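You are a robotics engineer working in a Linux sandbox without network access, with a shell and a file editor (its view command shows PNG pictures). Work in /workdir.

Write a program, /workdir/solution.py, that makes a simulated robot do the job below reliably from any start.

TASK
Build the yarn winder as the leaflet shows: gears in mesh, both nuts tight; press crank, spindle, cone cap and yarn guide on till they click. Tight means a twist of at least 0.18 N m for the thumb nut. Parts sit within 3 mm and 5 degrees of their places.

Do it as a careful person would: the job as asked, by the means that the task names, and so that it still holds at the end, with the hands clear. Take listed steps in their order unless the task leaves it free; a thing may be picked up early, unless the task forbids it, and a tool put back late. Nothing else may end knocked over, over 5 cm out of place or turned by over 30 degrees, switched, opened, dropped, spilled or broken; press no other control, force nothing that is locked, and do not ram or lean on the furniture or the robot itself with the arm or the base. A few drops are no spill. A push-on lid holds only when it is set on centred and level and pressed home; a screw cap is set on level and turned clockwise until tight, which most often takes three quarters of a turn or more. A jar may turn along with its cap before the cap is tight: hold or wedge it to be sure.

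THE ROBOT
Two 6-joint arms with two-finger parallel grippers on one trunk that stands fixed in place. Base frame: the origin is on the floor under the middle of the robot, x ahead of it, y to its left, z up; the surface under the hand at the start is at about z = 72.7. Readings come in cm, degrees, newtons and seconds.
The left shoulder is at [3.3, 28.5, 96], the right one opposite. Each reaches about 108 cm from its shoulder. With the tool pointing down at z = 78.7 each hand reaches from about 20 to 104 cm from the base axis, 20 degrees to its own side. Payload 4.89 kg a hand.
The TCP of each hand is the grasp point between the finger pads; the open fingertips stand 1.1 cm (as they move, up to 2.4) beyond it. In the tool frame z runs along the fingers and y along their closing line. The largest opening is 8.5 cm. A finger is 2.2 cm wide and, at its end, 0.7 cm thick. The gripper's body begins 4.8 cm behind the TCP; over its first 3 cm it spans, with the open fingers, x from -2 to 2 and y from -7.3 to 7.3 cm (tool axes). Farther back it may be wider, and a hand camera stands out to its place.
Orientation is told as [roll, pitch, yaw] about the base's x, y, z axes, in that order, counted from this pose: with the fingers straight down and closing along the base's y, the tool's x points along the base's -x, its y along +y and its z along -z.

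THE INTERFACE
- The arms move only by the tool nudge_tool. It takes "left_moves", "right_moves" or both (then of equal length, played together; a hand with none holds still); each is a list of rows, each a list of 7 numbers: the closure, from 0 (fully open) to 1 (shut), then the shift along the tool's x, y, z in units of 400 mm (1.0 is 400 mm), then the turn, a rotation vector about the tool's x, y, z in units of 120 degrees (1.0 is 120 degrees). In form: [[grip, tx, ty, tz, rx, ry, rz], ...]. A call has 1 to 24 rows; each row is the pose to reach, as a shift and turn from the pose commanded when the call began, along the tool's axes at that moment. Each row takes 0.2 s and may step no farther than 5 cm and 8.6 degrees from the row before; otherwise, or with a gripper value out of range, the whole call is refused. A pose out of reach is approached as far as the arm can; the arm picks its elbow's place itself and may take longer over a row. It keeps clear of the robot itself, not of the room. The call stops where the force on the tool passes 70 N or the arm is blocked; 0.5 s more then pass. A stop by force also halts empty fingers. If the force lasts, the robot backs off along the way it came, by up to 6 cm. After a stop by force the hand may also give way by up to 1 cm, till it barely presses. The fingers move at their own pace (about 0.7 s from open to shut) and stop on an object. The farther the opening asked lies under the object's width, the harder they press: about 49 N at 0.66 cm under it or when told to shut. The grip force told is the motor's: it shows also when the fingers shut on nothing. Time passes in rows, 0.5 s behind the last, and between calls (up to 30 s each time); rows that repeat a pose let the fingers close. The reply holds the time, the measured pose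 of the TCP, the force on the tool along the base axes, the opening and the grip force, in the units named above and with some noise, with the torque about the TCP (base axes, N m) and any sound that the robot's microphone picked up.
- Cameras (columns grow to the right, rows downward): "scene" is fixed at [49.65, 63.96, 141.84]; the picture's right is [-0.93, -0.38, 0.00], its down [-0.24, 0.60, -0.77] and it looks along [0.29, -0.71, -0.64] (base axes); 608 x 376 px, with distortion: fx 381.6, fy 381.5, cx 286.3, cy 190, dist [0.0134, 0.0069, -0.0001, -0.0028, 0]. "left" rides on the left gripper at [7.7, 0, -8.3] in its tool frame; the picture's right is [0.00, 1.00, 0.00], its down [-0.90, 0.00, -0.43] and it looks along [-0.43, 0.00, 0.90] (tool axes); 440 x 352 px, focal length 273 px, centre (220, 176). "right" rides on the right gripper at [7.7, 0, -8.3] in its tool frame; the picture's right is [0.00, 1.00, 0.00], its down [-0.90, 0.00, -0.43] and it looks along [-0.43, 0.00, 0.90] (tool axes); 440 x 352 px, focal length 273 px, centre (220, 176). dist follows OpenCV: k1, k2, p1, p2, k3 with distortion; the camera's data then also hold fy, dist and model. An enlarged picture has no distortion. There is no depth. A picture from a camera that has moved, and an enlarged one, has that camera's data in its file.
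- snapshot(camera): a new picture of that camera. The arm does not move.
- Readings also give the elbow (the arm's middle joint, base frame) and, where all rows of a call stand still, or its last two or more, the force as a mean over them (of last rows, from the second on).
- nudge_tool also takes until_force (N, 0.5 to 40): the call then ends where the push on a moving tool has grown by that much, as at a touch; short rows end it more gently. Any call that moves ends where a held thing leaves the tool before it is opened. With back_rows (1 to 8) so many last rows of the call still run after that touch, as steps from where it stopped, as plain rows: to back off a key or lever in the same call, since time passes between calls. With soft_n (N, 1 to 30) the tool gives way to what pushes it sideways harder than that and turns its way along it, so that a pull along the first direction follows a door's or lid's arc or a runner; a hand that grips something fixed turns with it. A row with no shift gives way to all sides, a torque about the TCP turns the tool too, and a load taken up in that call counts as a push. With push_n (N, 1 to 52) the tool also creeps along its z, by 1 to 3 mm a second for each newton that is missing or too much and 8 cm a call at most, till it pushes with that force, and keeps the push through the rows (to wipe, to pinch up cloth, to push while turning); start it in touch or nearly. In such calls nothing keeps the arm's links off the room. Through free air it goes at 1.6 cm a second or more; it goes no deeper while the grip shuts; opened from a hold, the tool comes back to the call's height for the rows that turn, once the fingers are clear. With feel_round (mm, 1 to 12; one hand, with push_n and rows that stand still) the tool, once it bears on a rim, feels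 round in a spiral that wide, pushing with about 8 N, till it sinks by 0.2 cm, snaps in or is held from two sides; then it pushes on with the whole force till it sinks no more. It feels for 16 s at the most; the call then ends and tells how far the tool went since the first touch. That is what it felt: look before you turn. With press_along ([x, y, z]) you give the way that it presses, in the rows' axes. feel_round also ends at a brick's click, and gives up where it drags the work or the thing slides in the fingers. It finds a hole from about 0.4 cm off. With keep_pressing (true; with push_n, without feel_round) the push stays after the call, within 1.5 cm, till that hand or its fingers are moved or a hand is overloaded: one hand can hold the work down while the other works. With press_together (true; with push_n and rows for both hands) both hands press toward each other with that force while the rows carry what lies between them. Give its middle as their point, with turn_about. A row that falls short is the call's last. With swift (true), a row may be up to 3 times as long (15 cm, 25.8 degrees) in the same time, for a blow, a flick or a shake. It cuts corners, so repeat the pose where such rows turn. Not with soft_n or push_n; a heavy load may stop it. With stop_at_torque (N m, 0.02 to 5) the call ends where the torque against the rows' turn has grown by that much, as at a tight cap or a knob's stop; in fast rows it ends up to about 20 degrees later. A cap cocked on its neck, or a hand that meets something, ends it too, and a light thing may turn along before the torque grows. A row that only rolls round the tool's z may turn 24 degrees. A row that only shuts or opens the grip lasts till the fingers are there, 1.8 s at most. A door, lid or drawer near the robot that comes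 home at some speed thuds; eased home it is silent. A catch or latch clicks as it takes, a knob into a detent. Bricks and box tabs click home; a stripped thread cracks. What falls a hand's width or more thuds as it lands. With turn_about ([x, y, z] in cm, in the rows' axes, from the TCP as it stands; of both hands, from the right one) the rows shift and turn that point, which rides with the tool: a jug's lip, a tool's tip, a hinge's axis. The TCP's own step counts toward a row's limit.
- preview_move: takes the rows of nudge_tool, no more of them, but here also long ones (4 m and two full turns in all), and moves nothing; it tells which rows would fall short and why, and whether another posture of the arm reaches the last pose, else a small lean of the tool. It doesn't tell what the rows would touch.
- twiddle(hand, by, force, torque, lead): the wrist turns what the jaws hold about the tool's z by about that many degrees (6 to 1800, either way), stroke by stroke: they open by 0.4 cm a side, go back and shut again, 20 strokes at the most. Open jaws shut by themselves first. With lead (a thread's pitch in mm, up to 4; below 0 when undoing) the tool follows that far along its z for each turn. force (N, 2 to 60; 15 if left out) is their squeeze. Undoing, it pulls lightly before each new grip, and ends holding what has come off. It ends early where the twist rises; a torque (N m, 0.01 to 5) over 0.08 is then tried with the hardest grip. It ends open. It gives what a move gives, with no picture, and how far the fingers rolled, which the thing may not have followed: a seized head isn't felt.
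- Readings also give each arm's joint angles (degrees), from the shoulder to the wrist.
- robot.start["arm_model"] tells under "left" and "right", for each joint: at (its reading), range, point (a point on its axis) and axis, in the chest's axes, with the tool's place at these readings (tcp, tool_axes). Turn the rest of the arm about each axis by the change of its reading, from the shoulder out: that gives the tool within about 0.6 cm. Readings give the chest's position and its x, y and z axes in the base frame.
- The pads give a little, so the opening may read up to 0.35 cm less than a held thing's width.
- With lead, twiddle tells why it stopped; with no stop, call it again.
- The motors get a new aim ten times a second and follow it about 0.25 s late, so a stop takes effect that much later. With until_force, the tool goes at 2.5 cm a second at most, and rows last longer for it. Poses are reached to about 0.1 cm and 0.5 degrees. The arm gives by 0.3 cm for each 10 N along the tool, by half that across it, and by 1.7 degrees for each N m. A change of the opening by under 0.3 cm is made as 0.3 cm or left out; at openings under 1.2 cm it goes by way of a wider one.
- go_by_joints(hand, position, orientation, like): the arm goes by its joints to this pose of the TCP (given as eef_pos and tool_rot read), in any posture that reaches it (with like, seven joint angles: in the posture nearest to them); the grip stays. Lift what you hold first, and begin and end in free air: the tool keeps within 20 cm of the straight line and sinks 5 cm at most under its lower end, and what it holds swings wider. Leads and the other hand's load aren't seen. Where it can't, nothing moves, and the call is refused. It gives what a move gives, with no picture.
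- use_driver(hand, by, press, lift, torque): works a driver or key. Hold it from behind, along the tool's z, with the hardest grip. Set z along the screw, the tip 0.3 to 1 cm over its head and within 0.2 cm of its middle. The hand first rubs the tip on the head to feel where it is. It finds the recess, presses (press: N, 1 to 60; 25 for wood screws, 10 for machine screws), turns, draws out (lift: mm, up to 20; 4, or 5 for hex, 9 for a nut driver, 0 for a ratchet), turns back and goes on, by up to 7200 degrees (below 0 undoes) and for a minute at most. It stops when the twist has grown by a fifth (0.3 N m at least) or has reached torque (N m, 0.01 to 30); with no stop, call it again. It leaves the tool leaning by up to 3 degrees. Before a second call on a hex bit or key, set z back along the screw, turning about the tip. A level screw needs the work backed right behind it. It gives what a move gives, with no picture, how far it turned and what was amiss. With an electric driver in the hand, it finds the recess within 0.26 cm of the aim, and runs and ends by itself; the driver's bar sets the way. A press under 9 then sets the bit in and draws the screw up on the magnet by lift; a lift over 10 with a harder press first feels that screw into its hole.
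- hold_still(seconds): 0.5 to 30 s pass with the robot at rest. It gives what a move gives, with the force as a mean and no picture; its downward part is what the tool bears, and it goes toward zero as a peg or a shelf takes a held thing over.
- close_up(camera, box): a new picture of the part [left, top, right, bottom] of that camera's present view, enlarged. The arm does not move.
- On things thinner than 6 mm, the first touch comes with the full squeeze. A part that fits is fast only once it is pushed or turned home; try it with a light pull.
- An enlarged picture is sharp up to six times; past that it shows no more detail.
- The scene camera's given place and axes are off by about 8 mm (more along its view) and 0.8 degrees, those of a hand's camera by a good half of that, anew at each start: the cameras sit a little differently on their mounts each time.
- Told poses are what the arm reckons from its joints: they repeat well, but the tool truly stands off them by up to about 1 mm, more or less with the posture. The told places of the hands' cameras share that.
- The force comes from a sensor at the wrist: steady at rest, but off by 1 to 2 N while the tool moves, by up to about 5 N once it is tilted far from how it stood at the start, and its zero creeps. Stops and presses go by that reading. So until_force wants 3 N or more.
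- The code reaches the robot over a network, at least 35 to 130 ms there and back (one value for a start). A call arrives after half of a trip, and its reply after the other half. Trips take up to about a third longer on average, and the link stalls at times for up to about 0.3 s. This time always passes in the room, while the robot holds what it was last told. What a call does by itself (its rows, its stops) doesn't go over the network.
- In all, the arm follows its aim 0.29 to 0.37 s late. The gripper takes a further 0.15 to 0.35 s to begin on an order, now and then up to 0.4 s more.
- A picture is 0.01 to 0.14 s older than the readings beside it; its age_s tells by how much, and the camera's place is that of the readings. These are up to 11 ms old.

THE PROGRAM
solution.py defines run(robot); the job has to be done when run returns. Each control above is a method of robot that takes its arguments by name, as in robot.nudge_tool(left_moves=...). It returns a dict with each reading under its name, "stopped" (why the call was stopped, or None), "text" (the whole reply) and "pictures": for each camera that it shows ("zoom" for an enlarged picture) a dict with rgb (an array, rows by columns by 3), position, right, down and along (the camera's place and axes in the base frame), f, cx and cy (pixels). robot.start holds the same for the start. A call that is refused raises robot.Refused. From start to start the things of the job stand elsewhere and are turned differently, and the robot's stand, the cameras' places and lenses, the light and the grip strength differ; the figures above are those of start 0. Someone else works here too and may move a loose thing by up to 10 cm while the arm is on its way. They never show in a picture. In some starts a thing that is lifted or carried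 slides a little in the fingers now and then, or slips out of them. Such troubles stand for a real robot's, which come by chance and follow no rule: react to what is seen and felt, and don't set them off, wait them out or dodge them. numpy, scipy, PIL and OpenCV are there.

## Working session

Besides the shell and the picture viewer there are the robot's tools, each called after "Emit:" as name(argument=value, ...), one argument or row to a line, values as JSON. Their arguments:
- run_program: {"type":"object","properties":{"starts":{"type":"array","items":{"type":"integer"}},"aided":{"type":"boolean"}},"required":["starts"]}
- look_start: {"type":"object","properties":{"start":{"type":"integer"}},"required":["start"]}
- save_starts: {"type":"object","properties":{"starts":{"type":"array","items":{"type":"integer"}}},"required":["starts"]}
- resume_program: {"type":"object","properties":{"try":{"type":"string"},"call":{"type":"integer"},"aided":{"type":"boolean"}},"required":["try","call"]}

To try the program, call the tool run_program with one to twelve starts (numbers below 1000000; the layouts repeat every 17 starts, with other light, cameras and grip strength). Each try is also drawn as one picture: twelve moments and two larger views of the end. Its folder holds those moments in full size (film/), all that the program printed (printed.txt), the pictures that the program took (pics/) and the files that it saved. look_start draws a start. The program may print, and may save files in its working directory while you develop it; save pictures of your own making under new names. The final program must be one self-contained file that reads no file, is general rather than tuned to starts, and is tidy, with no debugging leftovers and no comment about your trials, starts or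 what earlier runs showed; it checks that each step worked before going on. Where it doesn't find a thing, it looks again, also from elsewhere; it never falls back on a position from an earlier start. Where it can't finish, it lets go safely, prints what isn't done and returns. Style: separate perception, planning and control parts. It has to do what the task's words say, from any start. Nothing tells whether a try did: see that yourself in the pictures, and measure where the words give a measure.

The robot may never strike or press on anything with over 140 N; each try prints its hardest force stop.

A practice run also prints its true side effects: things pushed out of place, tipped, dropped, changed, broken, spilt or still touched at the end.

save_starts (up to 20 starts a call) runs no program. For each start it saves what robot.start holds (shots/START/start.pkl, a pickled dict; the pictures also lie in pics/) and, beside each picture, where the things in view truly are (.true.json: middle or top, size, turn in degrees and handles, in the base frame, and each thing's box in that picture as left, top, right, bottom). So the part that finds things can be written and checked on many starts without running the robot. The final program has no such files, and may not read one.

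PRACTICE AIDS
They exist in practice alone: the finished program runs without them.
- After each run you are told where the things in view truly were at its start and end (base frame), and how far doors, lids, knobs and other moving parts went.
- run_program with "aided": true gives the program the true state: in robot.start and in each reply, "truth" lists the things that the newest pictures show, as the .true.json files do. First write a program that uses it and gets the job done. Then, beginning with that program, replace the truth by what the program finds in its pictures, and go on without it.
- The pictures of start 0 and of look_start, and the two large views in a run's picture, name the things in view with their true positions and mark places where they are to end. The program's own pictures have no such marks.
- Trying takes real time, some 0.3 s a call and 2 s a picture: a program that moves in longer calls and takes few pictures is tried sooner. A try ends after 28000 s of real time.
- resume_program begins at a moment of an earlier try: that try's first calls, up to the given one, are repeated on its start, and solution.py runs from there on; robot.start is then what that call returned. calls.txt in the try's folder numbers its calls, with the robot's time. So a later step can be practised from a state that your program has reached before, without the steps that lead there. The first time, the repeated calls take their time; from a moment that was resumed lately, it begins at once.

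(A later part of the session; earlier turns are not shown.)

```bash
cd /workdir && wc -l src/*.py dev/*.py && ls runs | tail -20 && cat src/60_job.py
```

```text
   175 src/00_head.py
   204 src/10_shapes.py
   165 src/15_parts.py
   179 src/20_vision.py
   284 src/30_find.py
   497 src/40_plan.py
   186 src/50_arm.py
   479 src/60_job.py
    45 dev/arm0.py
    11 dev/calls.py
    16 dev/cases.py
    58 dev/data1.py
    17 dev/detshow.py
    19 dev/dettest.py
    21 dev/dims.py
    10 dev/ed.py
    81 dev/exp0.py
    74 dev/geom.py
   110 dev/hooks.py
    34 dev/lib0.py
    29 dev/logs.py
    20 dev/mont.py
    51 dev/plantest.py
    23 dev/util.py
  2788 total
014_start33
015_start7
016_start0
016_start10
016_start12
016_start5
016_start7
016_start8
017_start1
017_start11
017_start13
017_start14
017_start15
017_start16
017_start2
017_start3
017_start4
017_start6
017_start8
017_start9
# ---------------------------------------------------------------------------
# Control: moving about and looking
# ---------------------------------------------------------------------------

SURVEY_SPOTS = [(-29, -12), (-29, 6), (29, 6), (29, -12), (0, -14), (0, 8), (-42, -2), (42, -2),
                (-18, -3), (18, -3), (-36, 16), (36, 16)]


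class Scout:
    """Moves the hands about the table and keeps the scene up to date from their cameras."""

    def __init__(self, robot):
        self.arms = {side: Arm(robot, side) for side in SHOULDER}
        self.first_views = [View(robot.start["pictures"][side]) for side in SHOULDER]
        self.scene, self.base_is_known = None, False

    @property
    def tools(self):
        return {side: arm.tool for side, arm in self.arms.items()}

    def travel(self, arm, goal):
        way = plan_way(self.scene, arm.side, arm.tool, goal, arm.opening, arm.load)
        if arm.play(way) or length(arm.tool[:3, 3] - goal[:3, 3]) > 1.5:
            raise Trouble(f"the {arm.side} hand fell short: {arm.stopped}")

    def park(self, side):
        if length(self.arms[side].tool[:3, 3] - PARKED[side][:3, 3]) > 2:
            self.travel(self.arms[side], PARKED[side])

    def use(self, side):
        """One arm, with the other out of its way."""
        self.park(other(side))
        return self.arms[side]

    def look_at(self, point, distance, side=None, slant=14):
        """Brings a hand's camera over a point and gives that arm."""
        def effort(side):
            return length(point - SHOULDER[side]) + 0.2 * length(point - self.arms[side].tool[:3, 3])

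        arm = self.use(side or min(SHOULDER, key=effort))
        if not arm.load and arm.asked < FULL_OPENING:
            arm.set_jaws(FULL_OPENING)
        self.travel(arm, plan_look(self.scene, arm.side, point, distance, slant))
        arm.rest()
        return arm

    def screens(self):
        return self.scene.fixtures + [(Group(self.scene.built), self.scene.winder)]

    def find_board(self):
        board, score = guess_winder(self.first_views)
        self.scene = Scene(board)
        if score < 0.5:
            views = [self.look_at(np.array([x, y, TABLE_HEIGHT]), 50).snapshot()
                     for y in (35, 0, -35) for x in (62, 85)]
            board, score = guess_winder(views + self.first_views)
            self.scene = Scene(board)
        if score < 0.4:
            raise Trouble("the board is not in sight")

    def calibrate(self, side):
        """Finds how a hand's camera sits on its mount, from where it sees the finger pads."""
        outward = -1 if side == "left" else 1
        trials = []
        for x, y in ((24, -10), (30, -16), (20, -20), (5, -23), (27, -3)):
            arm = self.look_at(carry(self.scene.board, [outward * x, y, 0]), 27, side)
            arm.balance = white_balance(arm.snapshot())
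            pads = [[0.4, sign * (arm.opening / 2 + 0.4), fingertip(arm.opening) - 1.2] for sign in (-1, 1)]
            trials.append(fit_pads(arm.opening, arm.tool, [arm.close_up(pad, 6) for pad in carry(arm.tool, pads)]))
            if trials[-1].support > 0.7:
                break
        arm.mount = inverse(max(trials, key=lambda fit: fit.support).frame) @ CAMERA_MOUNT

    def locate_base(self, side=None):
        """Finds where the base stands, unless that is known, looking ever more widely."""
        scene, built = self.scene, Group(self.scene.built)
        for distance, doubt, spin in [(28, 3, 2), (36, 5, 6), (48, 13, 30)]:
            if self.base_is_known:
                break
            middle = carry(scene.winder, 3 * Z)
            view = self.look_at(middle, distance, side).close_up(middle, 32 + 2 * doubt)
            frame = fit_near(built, scene.winder, view, doubt, spin, (-1, 0, 1)).frame
            arm = self.look_at(carry(frame, 3 * Z), 26, side)
            views = [arm.close_up(carry(frame, [x, 0, 3]), 21) for x in (-7, 7)]
            fit = fit_edges(built, frame, views, 0.4, STANDING)
            if fit.support > 0.5:
                scene.move_winder(fit.frame)
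                self.base_is_known = True
        if not self.base_is_known:
            raise Trouble("the base is not in sight")

    def get_ready(self):
        """Readies both cameras, finds the base and takes stock of the parts."""
        self.find_board()
        for side in SHOULDER:
            self.calibrate(side)
        self.locate_base(side)
        self.scene.board = self.scene.winder
        self.find_holders()
        self.search(list(dict.fromkeys(step.part for step in STEPS)))

    def find_holders(self):
        """Looks for the plate on its rails and the yarn guide in its block."""
        scene = self.scene
        for part, sought, holder, place in HOLDERS:
            frame = scene.board @ pose(place)
            middle = carry(frame, sought.middle)
            view = self.look_at(middle, 30).close_up(middle, 1.2 * sought.size + 4)
            fit = fit_near(sought.shape, frame, view, 1.0, 0)
            score = agreement(sought, fit.frame, view)
            if score > POSSIBLE:
                scene.note(Thing(part, fit.frame, max(score, SURE)))
            scene.fixtures.append((holder, frame))

    def search(self, parts, near=None):
        """Looks about for those of the parts that are lacking, first round a point."""
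        scene = self.scene
        spots = list(carry(scene.board, [(x, y, 0) for x, y in SURVEY_SPOTS]))
        rounds = [(spot, 3, SURE) for spot in spots[:4]] + [(spot, 8, LIKELY) for spot in spots[4:] + spots[:4]]
        if near is not None:
            rounds = [(np.r_[near[:2], scene.board[2, 3]], 4, LIKELY)] + sorted(
                rounds[:4], key=lambda entry: length(entry[0] - near)) + rounds[4:]
        for spot, depth, least in rounds:
            lacking = [part for part in parts if scene.lacking(part, least - 0.05) > 0]
            if lacking:
                self.survey(spot, lacking, depth)

    def survey(self, spot, parts, depth):
        """Looks for parts from high over a spot, at up to `depth` places for each."""
        scene, arm = self.scene, self.look_at(spot, 40)
        view, yaw = arm.snapshot(), bearing(scene.board[:3, 0])
        area = searched_area(view, scene.board)
        known = [(thing.part, thing.frame) for thing in scene.loose if thing.score > SURE]
        for part, frame in known + [(part, scene.winder @ place) for part, place in scene.seated]:
            area &= view.silhouette(part.shape, frame) == 0
        hints = [(strength, part, pixel) for part in parts
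                 for strength, pixel in blobs(view, part, view.scale_at(spot), area, depth)]
        doubtful = []
        for _, part, pixel in sorted(hints, key=lambda hint: -hint[0]):
            if scene.lacking(part, SURE) <= 0 or not area[pixel[::-1]]:
                continue
            point = view.on_level(pixel, scene.board[2, 3] + 1)
            close = arm.close_up(point, 1.9 * part.size + 4, self.screens())
            fit = recognise(part, close, point, scene.floor_at(point), yaw)[0]
            if fit.score > SURE:
                scene.note(Thing(part, fit.frame, fit.score))
                area &= cv2.dilate(view.silhouette(part.shape, fit.frame), np.ones((9, 9))) == 0
            elif fit.score > POSSIBLE:
                doubtful.append((Thing(part, fit.frame, fit.score), close))
        looked_at = []
        for thing, close in sorted(doubtful, key=lambda entry: -entry[0].score):
            taken = [old for old in scene.loose if old.score > SURE]
            taken += [old for old in looked_at if old.part is thing.part]
            if scene.lacking(thing.part, SURE) > 0 and all(length(old.middle - thing.middle) > 1.5 for old in taken):
                looked_at.append(thing)
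                arm = self.look_at(thing.middle, 26, arm.side, slant=26)
                sighting = self.examine(thing, [close, self.picture_of(arm, thing)])
                if sighting.score > LIKELY:
                    scene.note(sighting)

    def picture_of(self, arm, thing):
        return arm.close_up(thing.middle, 1.3 * thing.part.size + 3, self.screens())

    def examine(self, thing, views):
        fit = examine(thing.part, thing.frame, views, self.scene.floor_at(thing.middle),
                      bearing(self.scene.board[:3, 0]))
        return Thing(thing.part, fit.frame, fit.score)


# ---------------------------------------------------------------------------
# Control: the steps of the leaflet
# ---------------------------------------------------------------------------

class Builder(Scout):
    """Puts the parts on, one by one, and checks each before it takes the next."""

    def __init__(self, robot):
        super().__init__(robot)
        self.last_seen = None

    def build(self):
        self.get_ready()
        for step in STEPS:
            self.do_step(step)
            print(f"The {step.part.name} is on.")
        self.square_crank()

    def do_step(self, step):
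        scene = self.scene
        scene.mishaps, self.last_seen = [], None
        for _ in range(16):
            try:
                self.locate_base()
                thing = self.choose(step)
                if thing.balks or not is_on_seat(scene, thing, step):
                    self.move(thing, step)
                elif self.fasten(thing, step):
                    scene.loose.remove(thing)
                    scene.seated.append((step.part, seated_place(scene, thing, step)))
                    return
                else:
                    thing.balks = True
            except Trouble as trouble:
                print(f"Trying again, as {trouble}.")
                for arm in self.arms.values():
                    self.clear_hand(arm)
        raise Trouble(f"the {step.part.name} would not go on")

    def choose(self, step):
        """The loose part for a step that lies nearest to its seat."""
        scene = self.scene
        if scene.lacking(step.part) > 0:
            self.search([step.part], self.last_seen)
        things = [thing for thing in scene.loose if thing.part is step.part]
        if not things:
            raise Lost(f"the {step.part.name} is nowhere in sight")
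        return min(things, key=lambda thing: length(thing.middle - seats(scene, step)[0][:3, 3]))

    def move(self, thing, step):
        """Takes a part to its seat, or to a spot where it can be taken better."""
        move = plan_move(self.scene, thing, step)
        arm = self.use(move.side)
        if not self.pick(arm, thing, move):
            return
        if move.stage is None:
            self.put_on(arm, step)
        else:
            self.set_down(arm, [(move.stage, 0)])

    def pick(self, arm, thing, move):
        """Looks at a part from two sides and, if it lies as planned, lifts it."""
        scene, part = self.scene, thing.part
        hover = thing.frame @ move.tool @ pose(-HOVER * Z)
        arm.set_jaws(move.width + move.play)
        views = []
        for tool in (plan_peek(scene, arm.side, hover), hover):
            self.travel(arm, tool)
            arm.rest()
            views.append(self.picture_of(arm, thing))
        seen = self.examine(thing, views)
        scene.loose.remove(thing)
        self.last_seen = thing.middle
        has_stayed = length(seen.middle - thing.middle) < 0.5
        if seen.score < POSSIBLE - 0.1 * has_stayed:
            scene.mishaps.append(thing.frame @ move.tool)
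            raise Trouble(f"the {part.name} is not where it was seen")
        # The turn of the standing yarn guide was seen better from above.
        keeps_turn = part is GUIDE and has_stayed and seen.frame[2, 2] > 0.99
        seen.frame = nearest_likeness(seen.frame, thing.frame, 0 if keeps_turn else part.period)
        scene.loose.append(seen)
        grasp = adapt_grasp(part, thing.frame, seen.frame, move)
        change = motion_of(inverse(thing.frame @ move.tool) @ grasp)
        if length(change[:3]) > 1.2 or length(change[3:]) > np.radians(8) or not has_room(scene, move, grasp, seen):
            return False
        self.close_on(arm, grasp, move)
        inside = inverse(arm.tool) @ seen.frame
        inside[1, 3] -= carry(inside, move.contact)[1]
        arm.load = Load(part, inside, move)
        if scene.is_over_base(seen.middle) and arm.tug():
            arm.release()
            seen.is_fast = True
            raise Trouble(f"the {part.name} sits fast")
        scene.loose.remove(seen)
        arm.glide(shifted(arm.tool, 2.5 * Z), 0.5)
        return True

    def close_on(self, arm, grasp, move):
        """Goes gently to a grasp and shuts the fingers."""
        near = grasp @ pose(-2 * Z)
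        way = straight_way(arm.side, arm.tool, near, 0.5) + straight_way(arm.side, near, grasp, 0.3)
        if not arm.play(way, until_force=6):
            arm.settle(grasp)
        if length(arm.tool[:3, 3] - grasp[:3, 3]) > 0.3:
            self.scene.mishaps.append(grasp)
            raise Trouble("the fingers have met something")
        arm.set_jaws(move.width - PINCH)
        if not arm.holds or abs(arm.opening - move.width + 0.1) > 0.35:
            self.scene.mishaps.append(grasp)
            arm.set_jaws(move.width + move.play)
            raise Trouble("the fingers have not got the part")

    def bring_over(self, arm, goals, height, easy_lean=45):
        """Carries the held part over one of some poses, and looks how it sits in the fingers."""
        load = arm.load
        for _ in range(3):
            goal = plan_put(self.scene, arm.side, arm.tool, load, goals, height, easy_lean)
            self.travel(arm, shifted(goal @ inverse(load.inside), height * Z))
            arm.rest()
            if not self.check_grip(arm):
                break
        return goal

    def check_grip(self, arm):
        """Measures the held part's pose; tells whether it has slid."""
        load = arm.load
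        frame = arm.tool @ load.inside
        self.last_seen = frame[:3, 3]
        view = arm.close_up(carry(frame, load.part.middle), 1.1 * load.part.size + 1.5, self.screens())
        grip = pose(carry(frame, load.contact), arm.tool[:3, :3])
        frame, has_slid = fit_held(load.part, frame, grip, view)
        load.inside = inverse(arm.tool) @ frame
        return has_slid

    def draw_back(self, arm):
        arm.glide(arm.tool @ pose(-HOVER * Z), 1.5)
        arm.rest()

    def set_down(self, arm, spots):
        """Sets the held part down on the board."""
        part = arm.load.part
        goals = [(spun(spot, spin), toll) for spot, toll in spots
                 for spin in range(0, 360, 10 if part.round else 360)]
        goal = self.bring_over(arm, goals, 2.0)
        tool = goal @ inverse(arm.load.inside)
        arm.glide(shifted(tool, Z), 0.5, until_force=5)
        arm.lower(1.7, 4)
        thing = Thing(part, shifted(goal, (arm.tool[:3, 3] - tool[:3, 3]) * [1, 1, 0]), SURE)
        arm.release()
        self.scene.loose.append(thing)
        self.draw_back(arm)
        return thing

    def aim(self, arm, goal):
        """A pose at the winder, corrected by a look at the winder from where the hand is."""
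        scene, load = self.scene, arm.load
        view = arm.close_up(goal[:3, 3], 24, [(load.part.shape, arm.tool @ load.inside)] if load else [])
        fit = fit_edges(Group(scene.built), scene.winder, [view], 0.3, (0.1, 0.1, 0.01, 0.01, 0.01, 0.3))
        if fit.support < 0.4 and fit.count > 50:
            self.base_is_known = False
            raise Trouble("the base is not where it was seen")
        goal = fit.frame @ inverse(scene.winder) @ goal
        scene.move_winder(fit.frame)
        return goal

    def put_on(self, arm, step):
        """Puts the held part on its seat, presses it if it has to click, and looks at it."""
        scene, part = self.scene, step.part
        for _ in range(3):
            goals = [(seat, 0) for seat in seats(scene, step)]
            goal = self.aim(arm, self.bring_over(arm, goals, step.travel + 2, 1.2 * easy_seat_lean(part)))
            tool = goal @ inverse(arm.load.inside)
            if self.thread_on(arm, step, goal, tool):
                break
            arm.glide(shifted(arm.tool, (step.travel + 2 + tool[2, 3] - arm.tool[2, 3]) * Z), 0.5)
        else:
            raise Trouble(f"the {part.name} does not find its place")
        hardest = 12 if part is CRANK else HARDEST_PRESS  # The crank would twist in the fingers.
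        clicked = part.fixing == "click" and arm.press(0.3, hardest)
        arm.ease()
        held = arm.tool @ arm.load.inside
        arm.release()
        self.draw_back(arm)
        goal = spun(goal, bearing((inverse(goal) @ held)[:3, 0]))
        scene.loose.append(Thing(part, self.check_seat(arm, step, goal), SURE, clicked))

    def thread_on(self, arm, step, goal, tool):
        """Lowers the held part along its post or into its socket; tells whether it is on."""
        entry = shifted(tool, (step.travel + 0.4) * Z)
        arm.sounds = ""
        arm.glide(entry, 0.5)
        arm.settle(entry)
        wiggles = iter(np.array([0.2, -0.4, 0.6, -0.8]) * step.part.period)
        for _ in range(5):
            arm.lower(arm.tool[2, 3] - tool[2, 3] + 0.35)
            left = arm.tool[2, 3] - tool[2, 3]
            if left < SEAT_PLAY[step.part.fixing]:
                return True
            if step.part in MESHES_WITH and abs(left - 1.2) < 0.3:
                arm.wiggle(goal[:3, 3], next(wiggles, 0))
            else:
                arm.feel_for_hole()
        return left < step.travel - 2 and step.part not in MESHES_WITH

    def check_seat(self, arm, step, goal):
        """Looks where a part that was put on has come to rest."""
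        part = step.part
        view = arm.close_up(carry(goal, part.middle), 1.3 * part.size + 3, self.screens())
        fit = fit_on_post(part, goal, step.travel, view)
        if fit.support < 0.35:
            raise Trouble(f"the {part.name} is not seen on its place")
        return fit.frame

    def fasten(self, thing, step):
        """Makes a part on its seat fast, as its kind needs; tells whether it is."""
        if step.part.fixing == "screw":
            return self.screw_down(thing, step)
        return step.part.fixing == "slide" or thing.is_fast or self.press_from_above(step)

    def reach_down(self, side, tool, opening):
        """Brings an empty hand gently to a pose at the winder, and gives that arm."""
        arm = self.use(side)
        arm.set_jaws(opening)
        self.travel(arm, tool @ pose(-HOVER * Z))
        arm.rest()
        tool = self.aim(arm, tool)
        if arm.glide(tool, 0.4, until_force=7):
            raise Trouble("the fingers have met something")
        arm.settle(tool)
        return arm

    def screw_down(self, thing, step):
        """Runs a nut down its stud and tightens it; tells whether it is tight on the plate."""
        width, is_tight = NUT.handles[0].widths[0], False
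        place = carry(seats(self.scene, step)[0], (0.45 + fingertip(width)) * Z)
        side, arc = plan_upright(self.scene, place, width + NUT_PLAY, thing, self.tools)
        arm = self.reach_down(side, tool_poses(side, place, -Z, [np.mean(arc)])[0], width + NUT_PLAY)
        for _ in range(8):
            if is_tight or not arm.run_nut_down(arc, width, 9):
                break
            arm.roll_to(np.mean(arc) - 15)
            is_tight = arm.tighten_nut()
        self.draw_back(arm)
        seat = self.aim(arm, seats(self.scene, step)[0])
        self.scene.loose.remove(thing)
        thing.frame = self.check_seat(arm, step, seat)
        self.scene.loose.append(thing)
        return is_tight and thing.frame[2, 3] - seat[2, 3] < 0.35

    def press_from_above(self, step):
        """Presses a part home with the fingertips; tells whether it clicked."""
        point = carry(seats(self.scene, step)[0], (TOPS[step.part] + 1) * Z)
        arm = self.reach_down(*plan_touch(self.scene, point, 0, self.tools), 0)
        arm.sounds = ""
        clicked = arm.lower(1.8) and arm.press(0.8)
        self.draw_back(arm)
        return clicked

    def square_crank(self):
        """Turns the crank to point along the base, as on the leaflet, if it has gone round."""
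        scene, width = self.scene, CRANK.handles[0].widths[0]
        index = [step.part for step in STEPS].index(CRANK)
        step = STEPS[index]
        for _ in range(9):
            seat = seats(scene, step)[0]
            arm = self.look_at(seat[:3, 3], 26)
            spin = fit_spin(CRANK, self.aim(arm, seat), arm.close_up(seat[:3, 3], 17))
            scene.seated[index] = CRANK, spun(pose([step.x, 0, step.height]), spin)
            if abs(spin) < 2.5:
                return
            side, tool = plan_touch(scene, carry(seat, 1.15 * Z), width + 0.9, self.tools)
            arm = self.reach_down(side, tool, width + 0.9)
            arm.set_jaws(width - 0.4)
            arm.wiggle(seat[:3, 3], np.clip(-spin, -25, 25))
            arm.set_jaws(width + 0.9)
            self.draw_back(arm)
        raise Trouble("the crank does not point along the base")

    def clear_hand(self, arm):
        """Brings a hand out of whatever went wrong; a part still held is set down."""
        with suppress(Trouble):
            if arm.load and arm.holds:
                self.set_down(arm, list(stages(self.scene, arm.load.part)))
        with suppress(Trouble):
            if arm.load and arm.holds:
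                arm.lower(arm.tool[2, 3] - TABLE_HEIGHT, 5)
        with suppress(Trouble):
            if arm.load:
                self.last_seen = arm.tool[:3, 3]
                arm.release()
            if np.min(self.scene.room(arm.side, arm.tool[None], arm.opening)) < 2.5:
                self.draw_back(arm)

    def stand_down(self):
        """Leaves both hands empty and clear of the work."""
        for side, arm in self.arms.items():
            self.clear_hand(arm)
            with suppress(Trouble):
                self.park(side)


def run(robot):
    builder = Builder(robot)
    try:
        builder.build()
    except (Trouble, Lost) as trouble:
        print(f"Giving up, as {trouble}.")
        for step in STEPS[len(builder.scene.seated):]:
            print(f"The {step.part.name} is not on.")
    builder.stand_down()
```

```bash
cd /workdir && cat src/40_plan.py
```

```text
# ---------------------------------------------------------------------------
# Planning: room for the hand, and ways through it
# ---------------------------------------------------------------------------

HOVER = 8.0
JAW_PLAYS = (1.2, 0.5)
PARKED = {"left": pose([42, 52, 103], downward(0)), "right": pose([42, -52, 103], downward(0))}
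PARKED_ARM = Shape().box([-8, -12, -45], [40, 12, 2], edges=False)
FINGER_BALLS = 50


def other(side):
    return "right" if side == "left" else "left"


@lru_cache(maxsize=None)
def hand_balls(opening):
    """Balls that fill the hand, the fingers' first: x, y, z and radius in the tool's frame."""
    inner, tip, wide = opening / 2, fingertip(opening) + 0.1, opening / FULL_OPENING
    half = [(x, inner + 0.35, tip - back, 0.37) for x in (-0.75, 0, 0.75)
            for back in (0.37, 1.1, 1.9, 2.7, 3.5)]
    half += [(x, inner + y, tip, 0) for x in (-1.1, 1.1) for y in (0, 0.7)]
    half += [(x, inner + 0.85, tip - back, 0.47) for x in (-0.4, 0.4) for back in (1.2, 2.3, 3.4)]
    knuckle, elbow = np.array([inner + 2, tip - 4.8]), np.array([5.6 + 0.7 * wide, -6.5 - 2.1 * wide])
    half += [(x, *at, 1) for x in (-0.9, 0.9)
             for at in (knuckle - [1, 0], knuckle, (knuckle + elbow) / 2, elbow, (0.7, -5.8))]
    balls = [(x, side * y, z, radius) for x, y, z, radius in half for side in (-1, 1)]
    balls += [(0, y, -8, 2.2) for y in (-2.4, 0, 2.4)] + [(0, 0, z, 4.4) for z in range(-29, -12, 4)]
    return np.array(balls + [(-4.3, 0, -10, 2), (8.05, 0, -10, 2.4), (5, 0, -11.5, 2)])


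def arm_balls(side, tools, openings):
    """The centres and radii of the balls that fill the hand and wrist at tool poses."""
    kinds, index = np.unique(np.round(openings * np.ones(len(tools)), 1), return_inverse=True)
    balls = np.array([hand_balls(min(opening, FULL_OPENING)) for opening in [*kinds, 0]])[index]
    centres = balls[..., :3] @ tools[:, :3, :3].transpose(0, 2, 1) + tools[:, None, :3, 3]
    _, joint, forearm = wrist_link(side, tools[:, :3, 3], tools[:, :3, 2])
    wrist = np.stack([joint, (joint + forearm) / 2, forearm], axis=1)
    return np.hstack([centres, wrist]), np.hstack([balls[..., 3], np.full((len(tools), 3), 5.5)])


class Thing:
    """A loose part, where it lies and how sure that is. On its seat it may be fast,
    or it may balk at being fastened, and is then put on anew."""

    def __init__(self, part, frame, score, is_fast=False):
        self.part, self.frame, self.score = part, frame, score
        self.is_fast, self.balks = is_fast, False

    @property
    def middle(self):
        return carry(self.frame, self.part.middle)

    def distance(self, points):
        return self.part.shape.distance(carry(inverse(self.frame), points))


class Scene:
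    """What is known to stand on the table."""

    def __init__(self, board):
        self.board = self.winder = board
        self.loose, self.seated, self.fixtures, self.mishaps = [], [], [], []

    @property
    def built(self):
        """The base and what has been put on it, in the winder frame."""
        return [(BASE.shape, np.eye(4))] + [(part.shape, place) for part, place in self.seated]

    def is_over_base(self, point):
        return np.all(np.abs(carry(inverse(self.winder), point)[:2]) < BASE_HALF)

    def floor_at(self, point):
        """The height of the top that a part near this point would lie on."""
        if self.is_over_base(point):
            return self.winder[2, 3] + DECK
        for _, frame in self.fixtures:
            if length(point[:2] - frame[:2, 3]) < 1:
                return frame[2, 3]
        beside = off_board(carry(inverse(self.board), point)) > 0.5
        return self.board[2, 3] - BOARD_THICKNESS * beside

    def move_winder(self, frame):
        """Takes a new pose of the base; what lies on it goes along."""
        for thing in self.loose:
            if self.is_over_base(thing.middle):
                thing.frame = frame @ inverse(self.winder) @ thing.frame
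        self.winder = frame

    def lacking(self, part, least=0.0):
        """How many more of a part are needed than have been seen with some certainty."""
        needed = sum(step.part is part for step in STEPS[len(self.seated):])
        return needed - sum(thing.part is part and thing.score >= least for thing in self.loose)

    def note(self, thing):
        """Adds a sighting; of those that overlap or are one too many, the surer stay."""
        sightings, self.loose = self.loose + [thing], []
        for new in sorted(sightings, key=lambda sighting: -sighting.score):
            core = (carry(new.frame, new.part.shape.skin) + new.middle) / 2
            if self.lacking(new.part) > 0 and all(np.mean(old.distance(core) < 0.2) < 0.3
                                                  for old in self.loose):
                self.loose.append(new)

    def gaps(self, centres, radii=0.0, without=None, floor=True):
        """How far balls are from everything known, up to 8 cm."""
        radii = np.broadcast_to(radii, centres.shape[:-1])
        gaps = np.full(radii.shape, 8.0)
        obstacles = self.fixtures + [(LEAFLET, self.board @ LEAFLET_PLACE)]
        obstacles += [(shape, self.winder @ place) for shape, place in self.built]
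        obstacles += [(thing.part.shape, thing.frame) for thing in self.loose if thing is not without]
        if floor:
            obstacles.append((BOARD, self.board))
            gaps = np.minimum(gaps, centres[..., 2] - radii - self.board[2, 3] + BOARD_THICKNESS)
        for shape, frame in obstacles:
            own = carry(inverse(frame), centres)
            outside = np.maximum(shape.corners.min(axis=0) - own, own - shape.corners.max(axis=0))
            near = outside.max(axis=-1) - radii - 0.5 < gaps
            gaps[near] = np.minimum(gaps[near], shape.distance(own[near]) - radii[near])
        return gaps

    def room(self, side, tools, openings, without=None):
        """At each tool pose, the room round the fingers and round the rest of the hand."""
        centres, radii = arm_balls(side, tools, openings)
        gaps = self.gaps(centres, radii, without)
        idle = PARKED_ARM.distance(carry(inverse(PARKED[other(side)]), centres)) - radii
        return gaps[:, :FINGER_BALLS].min(axis=1), np.minimum(gaps, idle)[:, FINGER_BALLS:].min(axis=1)


def straight_way(side, start, end, step):
    """Tool poses, a row apart, along a line; where that is out of reach it bends inward."""
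    rolls = posture(side, np.array([start, end]))[1]
    count = max(1, int(np.ceil(length(end[:3, 3] - start[:3, 3]) / step)))
    while True:
        pace = np.ones(count)
        pace[[0, -1]] = 0.5 if step > 1 else 1
        share = np.r_[0, np.cumsum(pace)][:, None] / pace.sum()
        places = start[:3, 3] + share * (end[:3, 3] - start[:3, 3])
        alongs = unit(start[:3, 2] + share * (end[:3, 2] - start[:3, 2]))
        for _ in range(3):
            tools = tool_poses(side, places, alongs, rolls[0] + share[:, 0] * np.diff(rolls))
            short = np.maximum(0, 0.2 - posture(side, tools)[0])[:, None]
            outward = (places - SHOULDER[side]) * [1, 1, 0]
            places = places - short * unit(outward) * np.sign(np.linalg.norm(outward, axis=1) - 55)[:, None]
        cosines = ((tools[1:, :3, :3] * tools[:-1, :3, :3]).sum(axis=(1, 2)) - 1) / 2
        strides = np.linalg.norm(np.diff(tools[:, :3, 3], axis=0), axis=1)
        if count > 300 or (cosines.min() > np.cos(np.radians(7.6)) and strides.max() < 1.01 * step):
            return list(tools[1:])
        count += 1 + count // 12


def plan_way(scene, side, start, end, opening, load=None):
    """Tool poses that lead up, across and down, as low as there is room for hand and load."""
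    step = 3.0 if load else 4.4
    lowest = max(start[2, 3], end[2, 3])
    for height in np.arange(lowest, max(lowest, scene.board[2, 3] + 40) + 1, 2.0):
        corners = [shifted(tool, (height - tool[2, 3]) * Z) for tool in (start, end)]
        across = straight_way(side, *corners, step)
        tools = np.array(corners[:1] + straight_way(side, *corners, 1.0))
        room = np.min(scene.room(side, tools, opening))
        if load:
            skin = carry(load.inside, load.part.shape.skin)
            room = min(room, scene.gaps(np.array([carry(tool, skin) for tool in tools])).min())
        if room > min(2.0, 0.5 + 0.15 * len(tools)):
            up = straight_way(side, start, corners[0], step) if height > start[2, 3] + 0.05 else []
            down = straight_way(side, corners[1], end, step) if height > end[2, 3] + 0.05 else []
            return up + across + down + [end]
    raise Trouble("there is no clear way for the hand")


def first_free(scene, side, tools, least):
    """The first of some tool poses that is in reach and has room round it."""
    tools = np.array(tools)
    free = reachable(side, tools) & (np.min(scene.room(side, tools, FULL_OPENING), axis=0) > least)
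    if not free.any():
        raise Trouble("there is no place to look from")
    return tools[np.argmax(free)]


def plan_look(scene, side, point, distance, slant):
    """A tool pose from which the hand's camera sees a point, as nearly from above as can be."""
    tools, hinge = [], heading(bearing(point - SHOULDER[side]) - 90)
    for farther, lean in sorted(itertools.product(range(0, 41, 6), range(0, 51, 10)), key=sum):
        axes = turn(hinge, lean) @ downward(0)
        eye = point - (distance + farther) * (axes @ turn(Y, -slant) @ Z)
        tools.append(pose(eye - axes @ CAMERA_MOUNT[:3, 3], axes))
    return first_free(scene, side, tools, 2.5)


def plan_peek(scene, side, hover):
    """A tool pose beside another, for a second view."""
    shifts = [hover[:3, :3] @ [x, y, -back] for back in (3, 8)
              for x, y in ((0, 7), (0, -7), (-7, 0), (5, 0))]
    return first_free(scene, side, [shifted(hover, shift) for shift in shifts if shift[2] > 0], 2.0)


def plan_upright(scene, place, opening, without, tools):
    """The arm whose upright hand can turn farthest at a place, and the range of its last joint."""
    rolls, arcs = np.arange(-156, 157, 4.0), []
    for side in SHOULDER:
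        upright = tool_poses(side, place, -Z, rolls)
        fingers, rest = scene.room(side, upright, opening, without)
        free = reachable(side, shifted(upright, HOVER * Z), 0.3) & (fingers > 0.22) & (rest > 0.4)
        for is_free, run in itertools.groupby(zip(rolls, free), key=lambda pair: pair[1]):
            run = [roll for roll, _ in run]
            if is_free and len(run) > 2:
                cost = abs(np.mean(run)) / 100 + length(tools[side][:3, 3] - place) - len(run)
                arcs.append((cost, side, (run[0], run[-1])))
    if not arcs:
        raise Trouble("there is no room for an upright hand")
    return min(arcs)[1:]


# ---------------------------------------------------------------------------
# Planning: grasps, and where to set a part down to take it anew
# ---------------------------------------------------------------------------

# Points of a pad, from its middle line and from its tip, that may lie on a handle.
PAD_POINTS = [(0, back) for back in (0.15, 0.3, 0.5, 0.8, 1.2, 1.8)]
PAD_POINTS += [(aside, back) for aside in (-0.65, 0.65) for back in (0.35, 0.55)]
REGRASP_COST = 2.5

Grasps = namedtuple("Grasps", "tools widths contacts costs")
# One pick and put: the arm, its grasp in the part's frame, and the pose to put the part
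# down at, which is None for its seat.
Move = namedtuple("Move", "side tool width play contact stage")


def contact_span(handle, height, aside, back, lean, margin):
    """The heights on a handle that lie on the pad, at least `margin` inside its rim."""
    heights = np.arange(handle.low, handle.high + 0.01, 0.05)
    x = aside - (heights - height) * np.sin(np.radians(lean))
    z = back + (heights - height) * np.cos(np.radians(lean))
    return heights[(np.abs(x) < 1.1 - margin) & (z > margin) & (z < 3.7 - margin)]


def grasps_across(handle, skews):
    """Grasps that close across a handle: the fingertips' pose, width, contact and cost."""
    heights = np.linspace(handle.low, handle.high, 6 if handle.high - handle.low > 4 else 5)[1:-1]
    taken = set()
    for (aside, back), height, lean, skew in itertools.product(
            PAD_POINTS, heights, range(-165, 181, 15), skews):
        firm = contact_span(handle, height, aside, back, lean, 0.22)
        tips = pose(height * Z, turn(X, skew) @ downward(0, lean)) @ pose([-aside, 0, back])
        spacing = 0.1 + 0.1 * (handle.high - handle.low) * (lean != 0)
        kind = (lean, skew, *(tips[:3, 3] / spacing).round())
        if len(firm) >= 6 and not (aside and lean % 180 == 0) and kind not in taken:
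            taken.add(kind)
            width = np.interp(contact_span(handle, height, aside, back, lean, 0),
                              (handle.low, handle.high), handle.widths).max()
            cost = 16 / (len(firm) + 2) + 0.1 * (abs(handle.x) + handle.high - firm.mean())
            yield tips, width, [handle.x, 0, firm.mean()], cost + (skew / 8) ** 2 + 2 * bool(skew)


def grasps_by_faces(thickness):
    """Grasps that close on the two flat ends of a short part."""
    axes = np.column_stack([X, Z, -Y])
    for aside, back in itertools.product((-0.5, 0, 0.5), (-0.3, 0.3)):
        tips = pose(thickness / 2 * Z, axes) @ pose([-aside, 0, back])
        yield tips, thickness, [0, 0, thickness / 2], 1.5 + abs(aside) - back


@lru_cache(maxsize=None)
def grasps_of(part):
    """The ways to hold a part, in its own frame: a row for each, a column for each spin."""
    spins = np.array([spun(np.eye(4), spin) for spin in range(0, 360, 180 if part is PLATE else 20)])
    skews = (0, -8, 8, -16, 16, -24, 24) if part is PLATE else (0,)
    ways = [way for handle in part.handles for way in grasps_across(handle, skews)]
    ways += grasps_by_faces(THICKNESS[part]) if part in THICKNESS else []
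    rows = []
    for tips, width, contact, cost in ways:
        tools = pose(contact[0] * X) @ spins @ tips @ pose(-fingertip(width) * Z)
        balls = hand_balls(round(width + 0.6, 1))
        gaps = part.shape.distance([carry(tool, balls[:, :3]) for tool in tools]) - balls[:, 3]
        fits = (gaps.min(axis=1) > 0.17) & (gaps[:, FINGER_BALLS:].min(axis=1) > 0.27)
        if fits.any():
            rows.append((tools, width, contact, np.where(fits, cost, np.inf)))
    return Grasps(*map(np.array, zip(*rows)))


def reach_costs(side, tools, rise, easy_lean):
    """How awkward each tool pose is for the arm; infinite where it can't get there, draw
    back or rise."""
    lean = np.degrees(np.arccos(np.clip(-tools[:, 2, 2], -1, 1)))
    some = np.flatnonzero(lean < min(63, 4 * easy_lean))
    for back, up in ((0, 0), (HOVER, 0), (0, rise)):
        some = some[reachable(side, shifted(tools[some], up * Z) @ pose(-back * Z))]
    spare, roll = posture(side, tools[some])
    costs = np.full(len(tools), np.inf)
    costs[some] = (lean[some] / easy_lean) ** 2 + 0.8 / spare + (roll / 170) ** 4 + np.abs(roll) / 600
    return costs


def tightness(fingers, rest):
    """What it costs to have so little room round the fingers and the rest of the hand."""
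    costs = 0.1 / np.maximum(fingers, 0.01) + 1.0 / np.maximum(rest, 0.01)
    return np.where((fingers > 0.13) & (rest > 0.4), costs, np.inf)


def room_costs(scene, side, tools, openings, without):
    """How tight each tool pose is. Being low beside the board, where other things lie,
    costs more, and so does a pose at which something has gone wrong before."""
    costs = tightness(*scene.room(side, tools, openings, without))
    centres, radii = arm_balls(side, tools, openings)
    own = carry(inverse(scene.board), centres)
    beside = np.maximum(0, off_board(own) + radii - 2)
    costs += 0.15 * (beside * np.clip(np.minimum(beside + 2, 7) + radii - own[..., 2], 0, 3)).max(axis=1)
    for mishap in scene.mishaps:
        alike = np.abs(tools[:, :3, 1] @ mishap[:3, 1]) * (tools[:, :3, 2] @ mishap[:3, 2])
        costs += 3 * (alike > 0.9) * (np.linalg.norm(tools[:, :3, 3] - mishap[:3, 3], axis=1) < 2)
    return costs


class Station:
    """A pose of a part, with what each grasp of it costs one arm there. Until it is
    checked, only the top under the part counts as being in the way."""

    def __init__(self, side, part, frame, play, floor, toll=0.0, rise=3.0, easy_lean=45):
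        self.side, self.frame, self.toll, self.checked = side, frame, toll, False
        grasps = grasps_of(part)
        tools = frame @ grasps.tools
        self.costs = grasps.costs / 2
        self.costs += reach_costs(side, tools.reshape(-1, 4, 4), rise, easy_lean).reshape(len(tools), -1)
        self.possible = np.nonzero(np.isfinite(self.costs))
        self.tools, self.openings = tools[self.possible], grasps.widths[self.possible[0]] + play
        self.bare_costs = self.costs[self.possible]
        centres, radii = arm_balls(side, self.tools, self.openings)
        gaps = np.split(centres[..., 2] - radii - floor, [FINGER_BALLS], axis=1)
        self.costs[self.possible] += 0.4 + tightness(*(group.min(axis=1) for group in gaps))

    def check(self, scene, without):
        if not self.checked:
            room = room_costs(scene, self.side, self.tools, self.openings, without)
            self.costs[self.possible], self.checked = self.bare_costs + room, True


def seats(scene, step):
    """The poses in which a step's part may sit; gears have to mesh."""
    part, first = step.part, 0.0
    if part in MESHES_WITH:
        mate = MESHES_WITH[part]
        spin = bearing(dict(scene.seated)[mate][:3, 0])
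        first = 180 + part.period * (0.5 - spin / mate.period)
    seat = scene.winder @ pose([step.x, 0, step.height])
    return [spun(seat, first + spin) for spin in np.arange(0, 359, part.period or 10)]


def is_on_seat(scene, thing, step):
    """Whether a part sits on its seat, or as near it as it can before it is fastened."""
    own = inverse(seats(scene, step)[0]) @ thing.frame
    return (length(own[:2, 3]) < 0.3 and abs(own[2, 3]) < SEAT_PLAY[step.part.fixing]
            and angle_between(own[:3, 2], Z) < 6)


def seated_place(scene, thing, step):
    """The pose, in the winder frame, of a part that is on."""
    return spun(pose([step.x, 0, step.height]), bearing((inverse(scene.winder) @ thing.frame)[:3, 0]))


def nearest_likeness(frame, like, period):
    """Of the poses that look the same, a `period` apart, the one nearest to another pose."""
    between = inverse(frame) @ like
    spin = np.degrees(np.arctan2(between[1, 0] - between[0, 1], between[0, 0] + between[1, 1]))
    return spun(frame, spin - wrap(spin, period) if period else spin)


def adapt_grasp(part, planned, seen, move):
    """The tool pose for a planned grasp, now that the part has been seen from near by."""
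    return nearest_likeness(seen, planned, part.grip_period) @ move.tool


def has_room(scene, move, tool, thing):
    fingers, rest = scene.room(move.side, tool[None], move.width + move.play, thing)
    return reachable(move.side, tool, 0.25) and fingers[0] > 0 and rest[0] > 0.2


def stages(scene, part, without=None):
    """Poses in which a part can be set down on free spots of the board, each with a toll."""
    grid = np.array(list(itertools.product(range(-34, 35, 2), range(-14, 13, 2), [1.0])))
    spots = carry(scene.board, grid)
    room = np.minimum(scene.gaps(spots, without=without, floor=False), -off_board(grid))
    tolls = 8 / np.maximum(room, 0.1) + 0.02 * np.abs(grid[:, 0]) + 0.02 * grid[:, 1]
    if without is not None:
        tolls += 0.01 * np.linalg.norm(spots - without.middle, axis=1)
    ups = [Z] * (part is not GUIDE) + [up for up in part.rests if abs(up[2]) < 0.58]
    for _ in range(5):
        best = np.argmin(tolls)
        if tolls[best] > 4:
            return
        for up in ups:
            for yaw in [0] if part.round and up is Z else range(0, 360, 30):
                axes = scene.board[:3, :3] @ turn(Z, yaw) @ swing(up, Z)
                frame = pose(spots[best] - axes @ part.middle, axes)
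                frame[2, 3] = scene.board[2, 3] - (part.shape.corners @ axes[2]).min() + 0.3 * (up is not Z)
                skin = carry(frame, part.shape.skin)
                if (scene.gaps(skin, without=without, floor=False).min() > 1
                        and off_board(carry(inverse(scene.board), skin)).max() < -1):
                    yield frame, tolls[best] - 1 + (up is not Z)
        tolls[np.linalg.norm(grid - grid[best], axis=1) < 11] = np.inf


def easy_seat_lean(part):
    """The lean of the hand that is still easy when a part is put on."""
    return {NUT: 2.5, GUIDE: 35, PLATE: 30}.get(part, 13)


def cheapest_chain(starts, between, ends, is_round):
    """The cheapest way from a start to an end, by way of up to three stages: its cost,
    the first grasp, and the stations in the order of their use."""
    def best_put(options):
        tables = np.array([(station.costs.min(axis=1, keepdims=True) if is_round else station.costs)
                           + station.toll + rest for station, rest, _ in options])
        return tables.min(axis=0), tables.argmin(axis=0), options

    def best_pick(stations):
        chains = []
        for station in stations:
            table, choice, options = puts[station.side]
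            total = station.costs + table
            grasp = np.unravel_index(np.argmin(total), total.shape)
            put, _, later = options[np.broadcast_to(choice, total.shape)[grasp]]
            chains.append((total[grasp], grasp, [station, put] + later))
        return min(chains, key=lambda chain: chain[0])

    onward = []
    for _ in range(4 if between else 1):
        options = [(end, 0.0, []) for end in ends] + onward
        puts = {side: best_put([option for option in options if option[0].side == side])
                for side in SHOULDER}
        onward = []
        for pair in between:
            cost, _, later = best_pick(pair)
            onward += [(station, cost + REGRASP_COST, later) for station in pair]
    return best_pick(starts)


def plan_move(scene, thing, step, play=JAW_PLAYS[0]):
    """The next move that brings a loose part toward its seat."""
    part, frame, grasps = thing.part, thing.frame, grasps_of(thing.part)
    if not part.grip_period and abs(frame[2, 2]) < 0.99:
        frame = spun(frame, bearing(frame[2]))
    frames = [frame] + [frame @ pose(2 * part.middle, turn(X, 180))] * (part is SLEEVE)
    board, table = scene.board[2, 3], scene.board[2, 3] - BOARD_THICKNESS
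    starts = [Station(side, part, start, play, table) for side in SHOULDER for start in frames]
    off_axis = np.where((grasps.contacts[:, :1] != 0) & (part.fixing == "click"), np.inf, 0)
    ends = [Station(side, part, seats(scene, step)[0], play, board, off_axis, step.travel + 2.5,
                    easy_seat_lean(part)) for side in SHOULDER]
    between = None
    while True:
        cost, grasp, chain = cheapest_chain(starts, between or [], ends, part.round)
        if cost > 9 and between is None:
            between = [[Station(side, part, stage, play, board, toll) for side in SHOULDER]
                       for stage, toll in stages(scene, part, thing)]
        elif np.isinf(cost) and play > JAW_PLAYS[-1]:
            return plan_move(scene, thing, step, JAW_PLAYS[-1])
        elif np.isinf(cost):
            raise Trouble(f"no grasp brings the {part.name} to its place")
        elif all(station.checked for station in chain):
            thing.frame = chain[0].frame
            return Move(chain[0].side, grasps.tools[grasp], grasps.widths[grasp[0]], play,
                        grasps.contacts[grasp[0]], chain[1].frame if len(chain) > 2 else None)
        else:
            for station in chain:
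                station.check(scene, thing)


def plan_touch(scene, point, opening, tools):
    """The arm and tool pose that bring the fingertips to a point, as upright as can be."""
    touching = np.array([pose(point, downward(yaw, lean)) @ pose(-fingertip(opening) * Z)
                         for yaw in range(0, 360, 10) for lean in range(-12, 13, 4)])
    options = []
    for side, tool in tools.items():
        costs = reach_costs(side, touching, 0, 12) + tightness(*scene.room(side, touching, opening))
        options.append((costs.min() + length(tool[:3, 3] - point) / 100, side, np.argmin(costs)))
    cost, side, best = min(options)
    if np.isinf(cost):
        raise Trouble("there is no room for the hand")
    return side, touching[best]


def plan_put(scene, side, tool, load, goals, rise, easy_lean=45):
    """Of some poses for a held part, each with a toll, the one that is easiest to reach."""
    if not goals:
        raise Trouble(f"there is no free spot for the {load.part.name}")
    frames, tolls = map(np.array, zip(*goals))
    tools = frames @ inverse(load.inside)
    openings = np.full(len(tools), load.width + load.play)
    costs = tolls + reach_costs(side, tools, rise, easy_lean)
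    some = np.flatnonzero(np.isfinite(costs))
    if len(some):
        costs[some] += room_costs(scene, side, shifted(tools[some], 0.15 * Z), openings[some], None)
    costs += np.abs(posture(side, tools)[1] - posture(side, tool)[1]) / 200
    costs += np.linalg.norm(tools[:, :3, 2] - tool[:3, 2], axis=1) / 2
    if np.isinf(costs.min()):
        raise Trouble(f"the {load.part.name} can't be put there as it is held")
    return frames[np.argmin(costs)]
```

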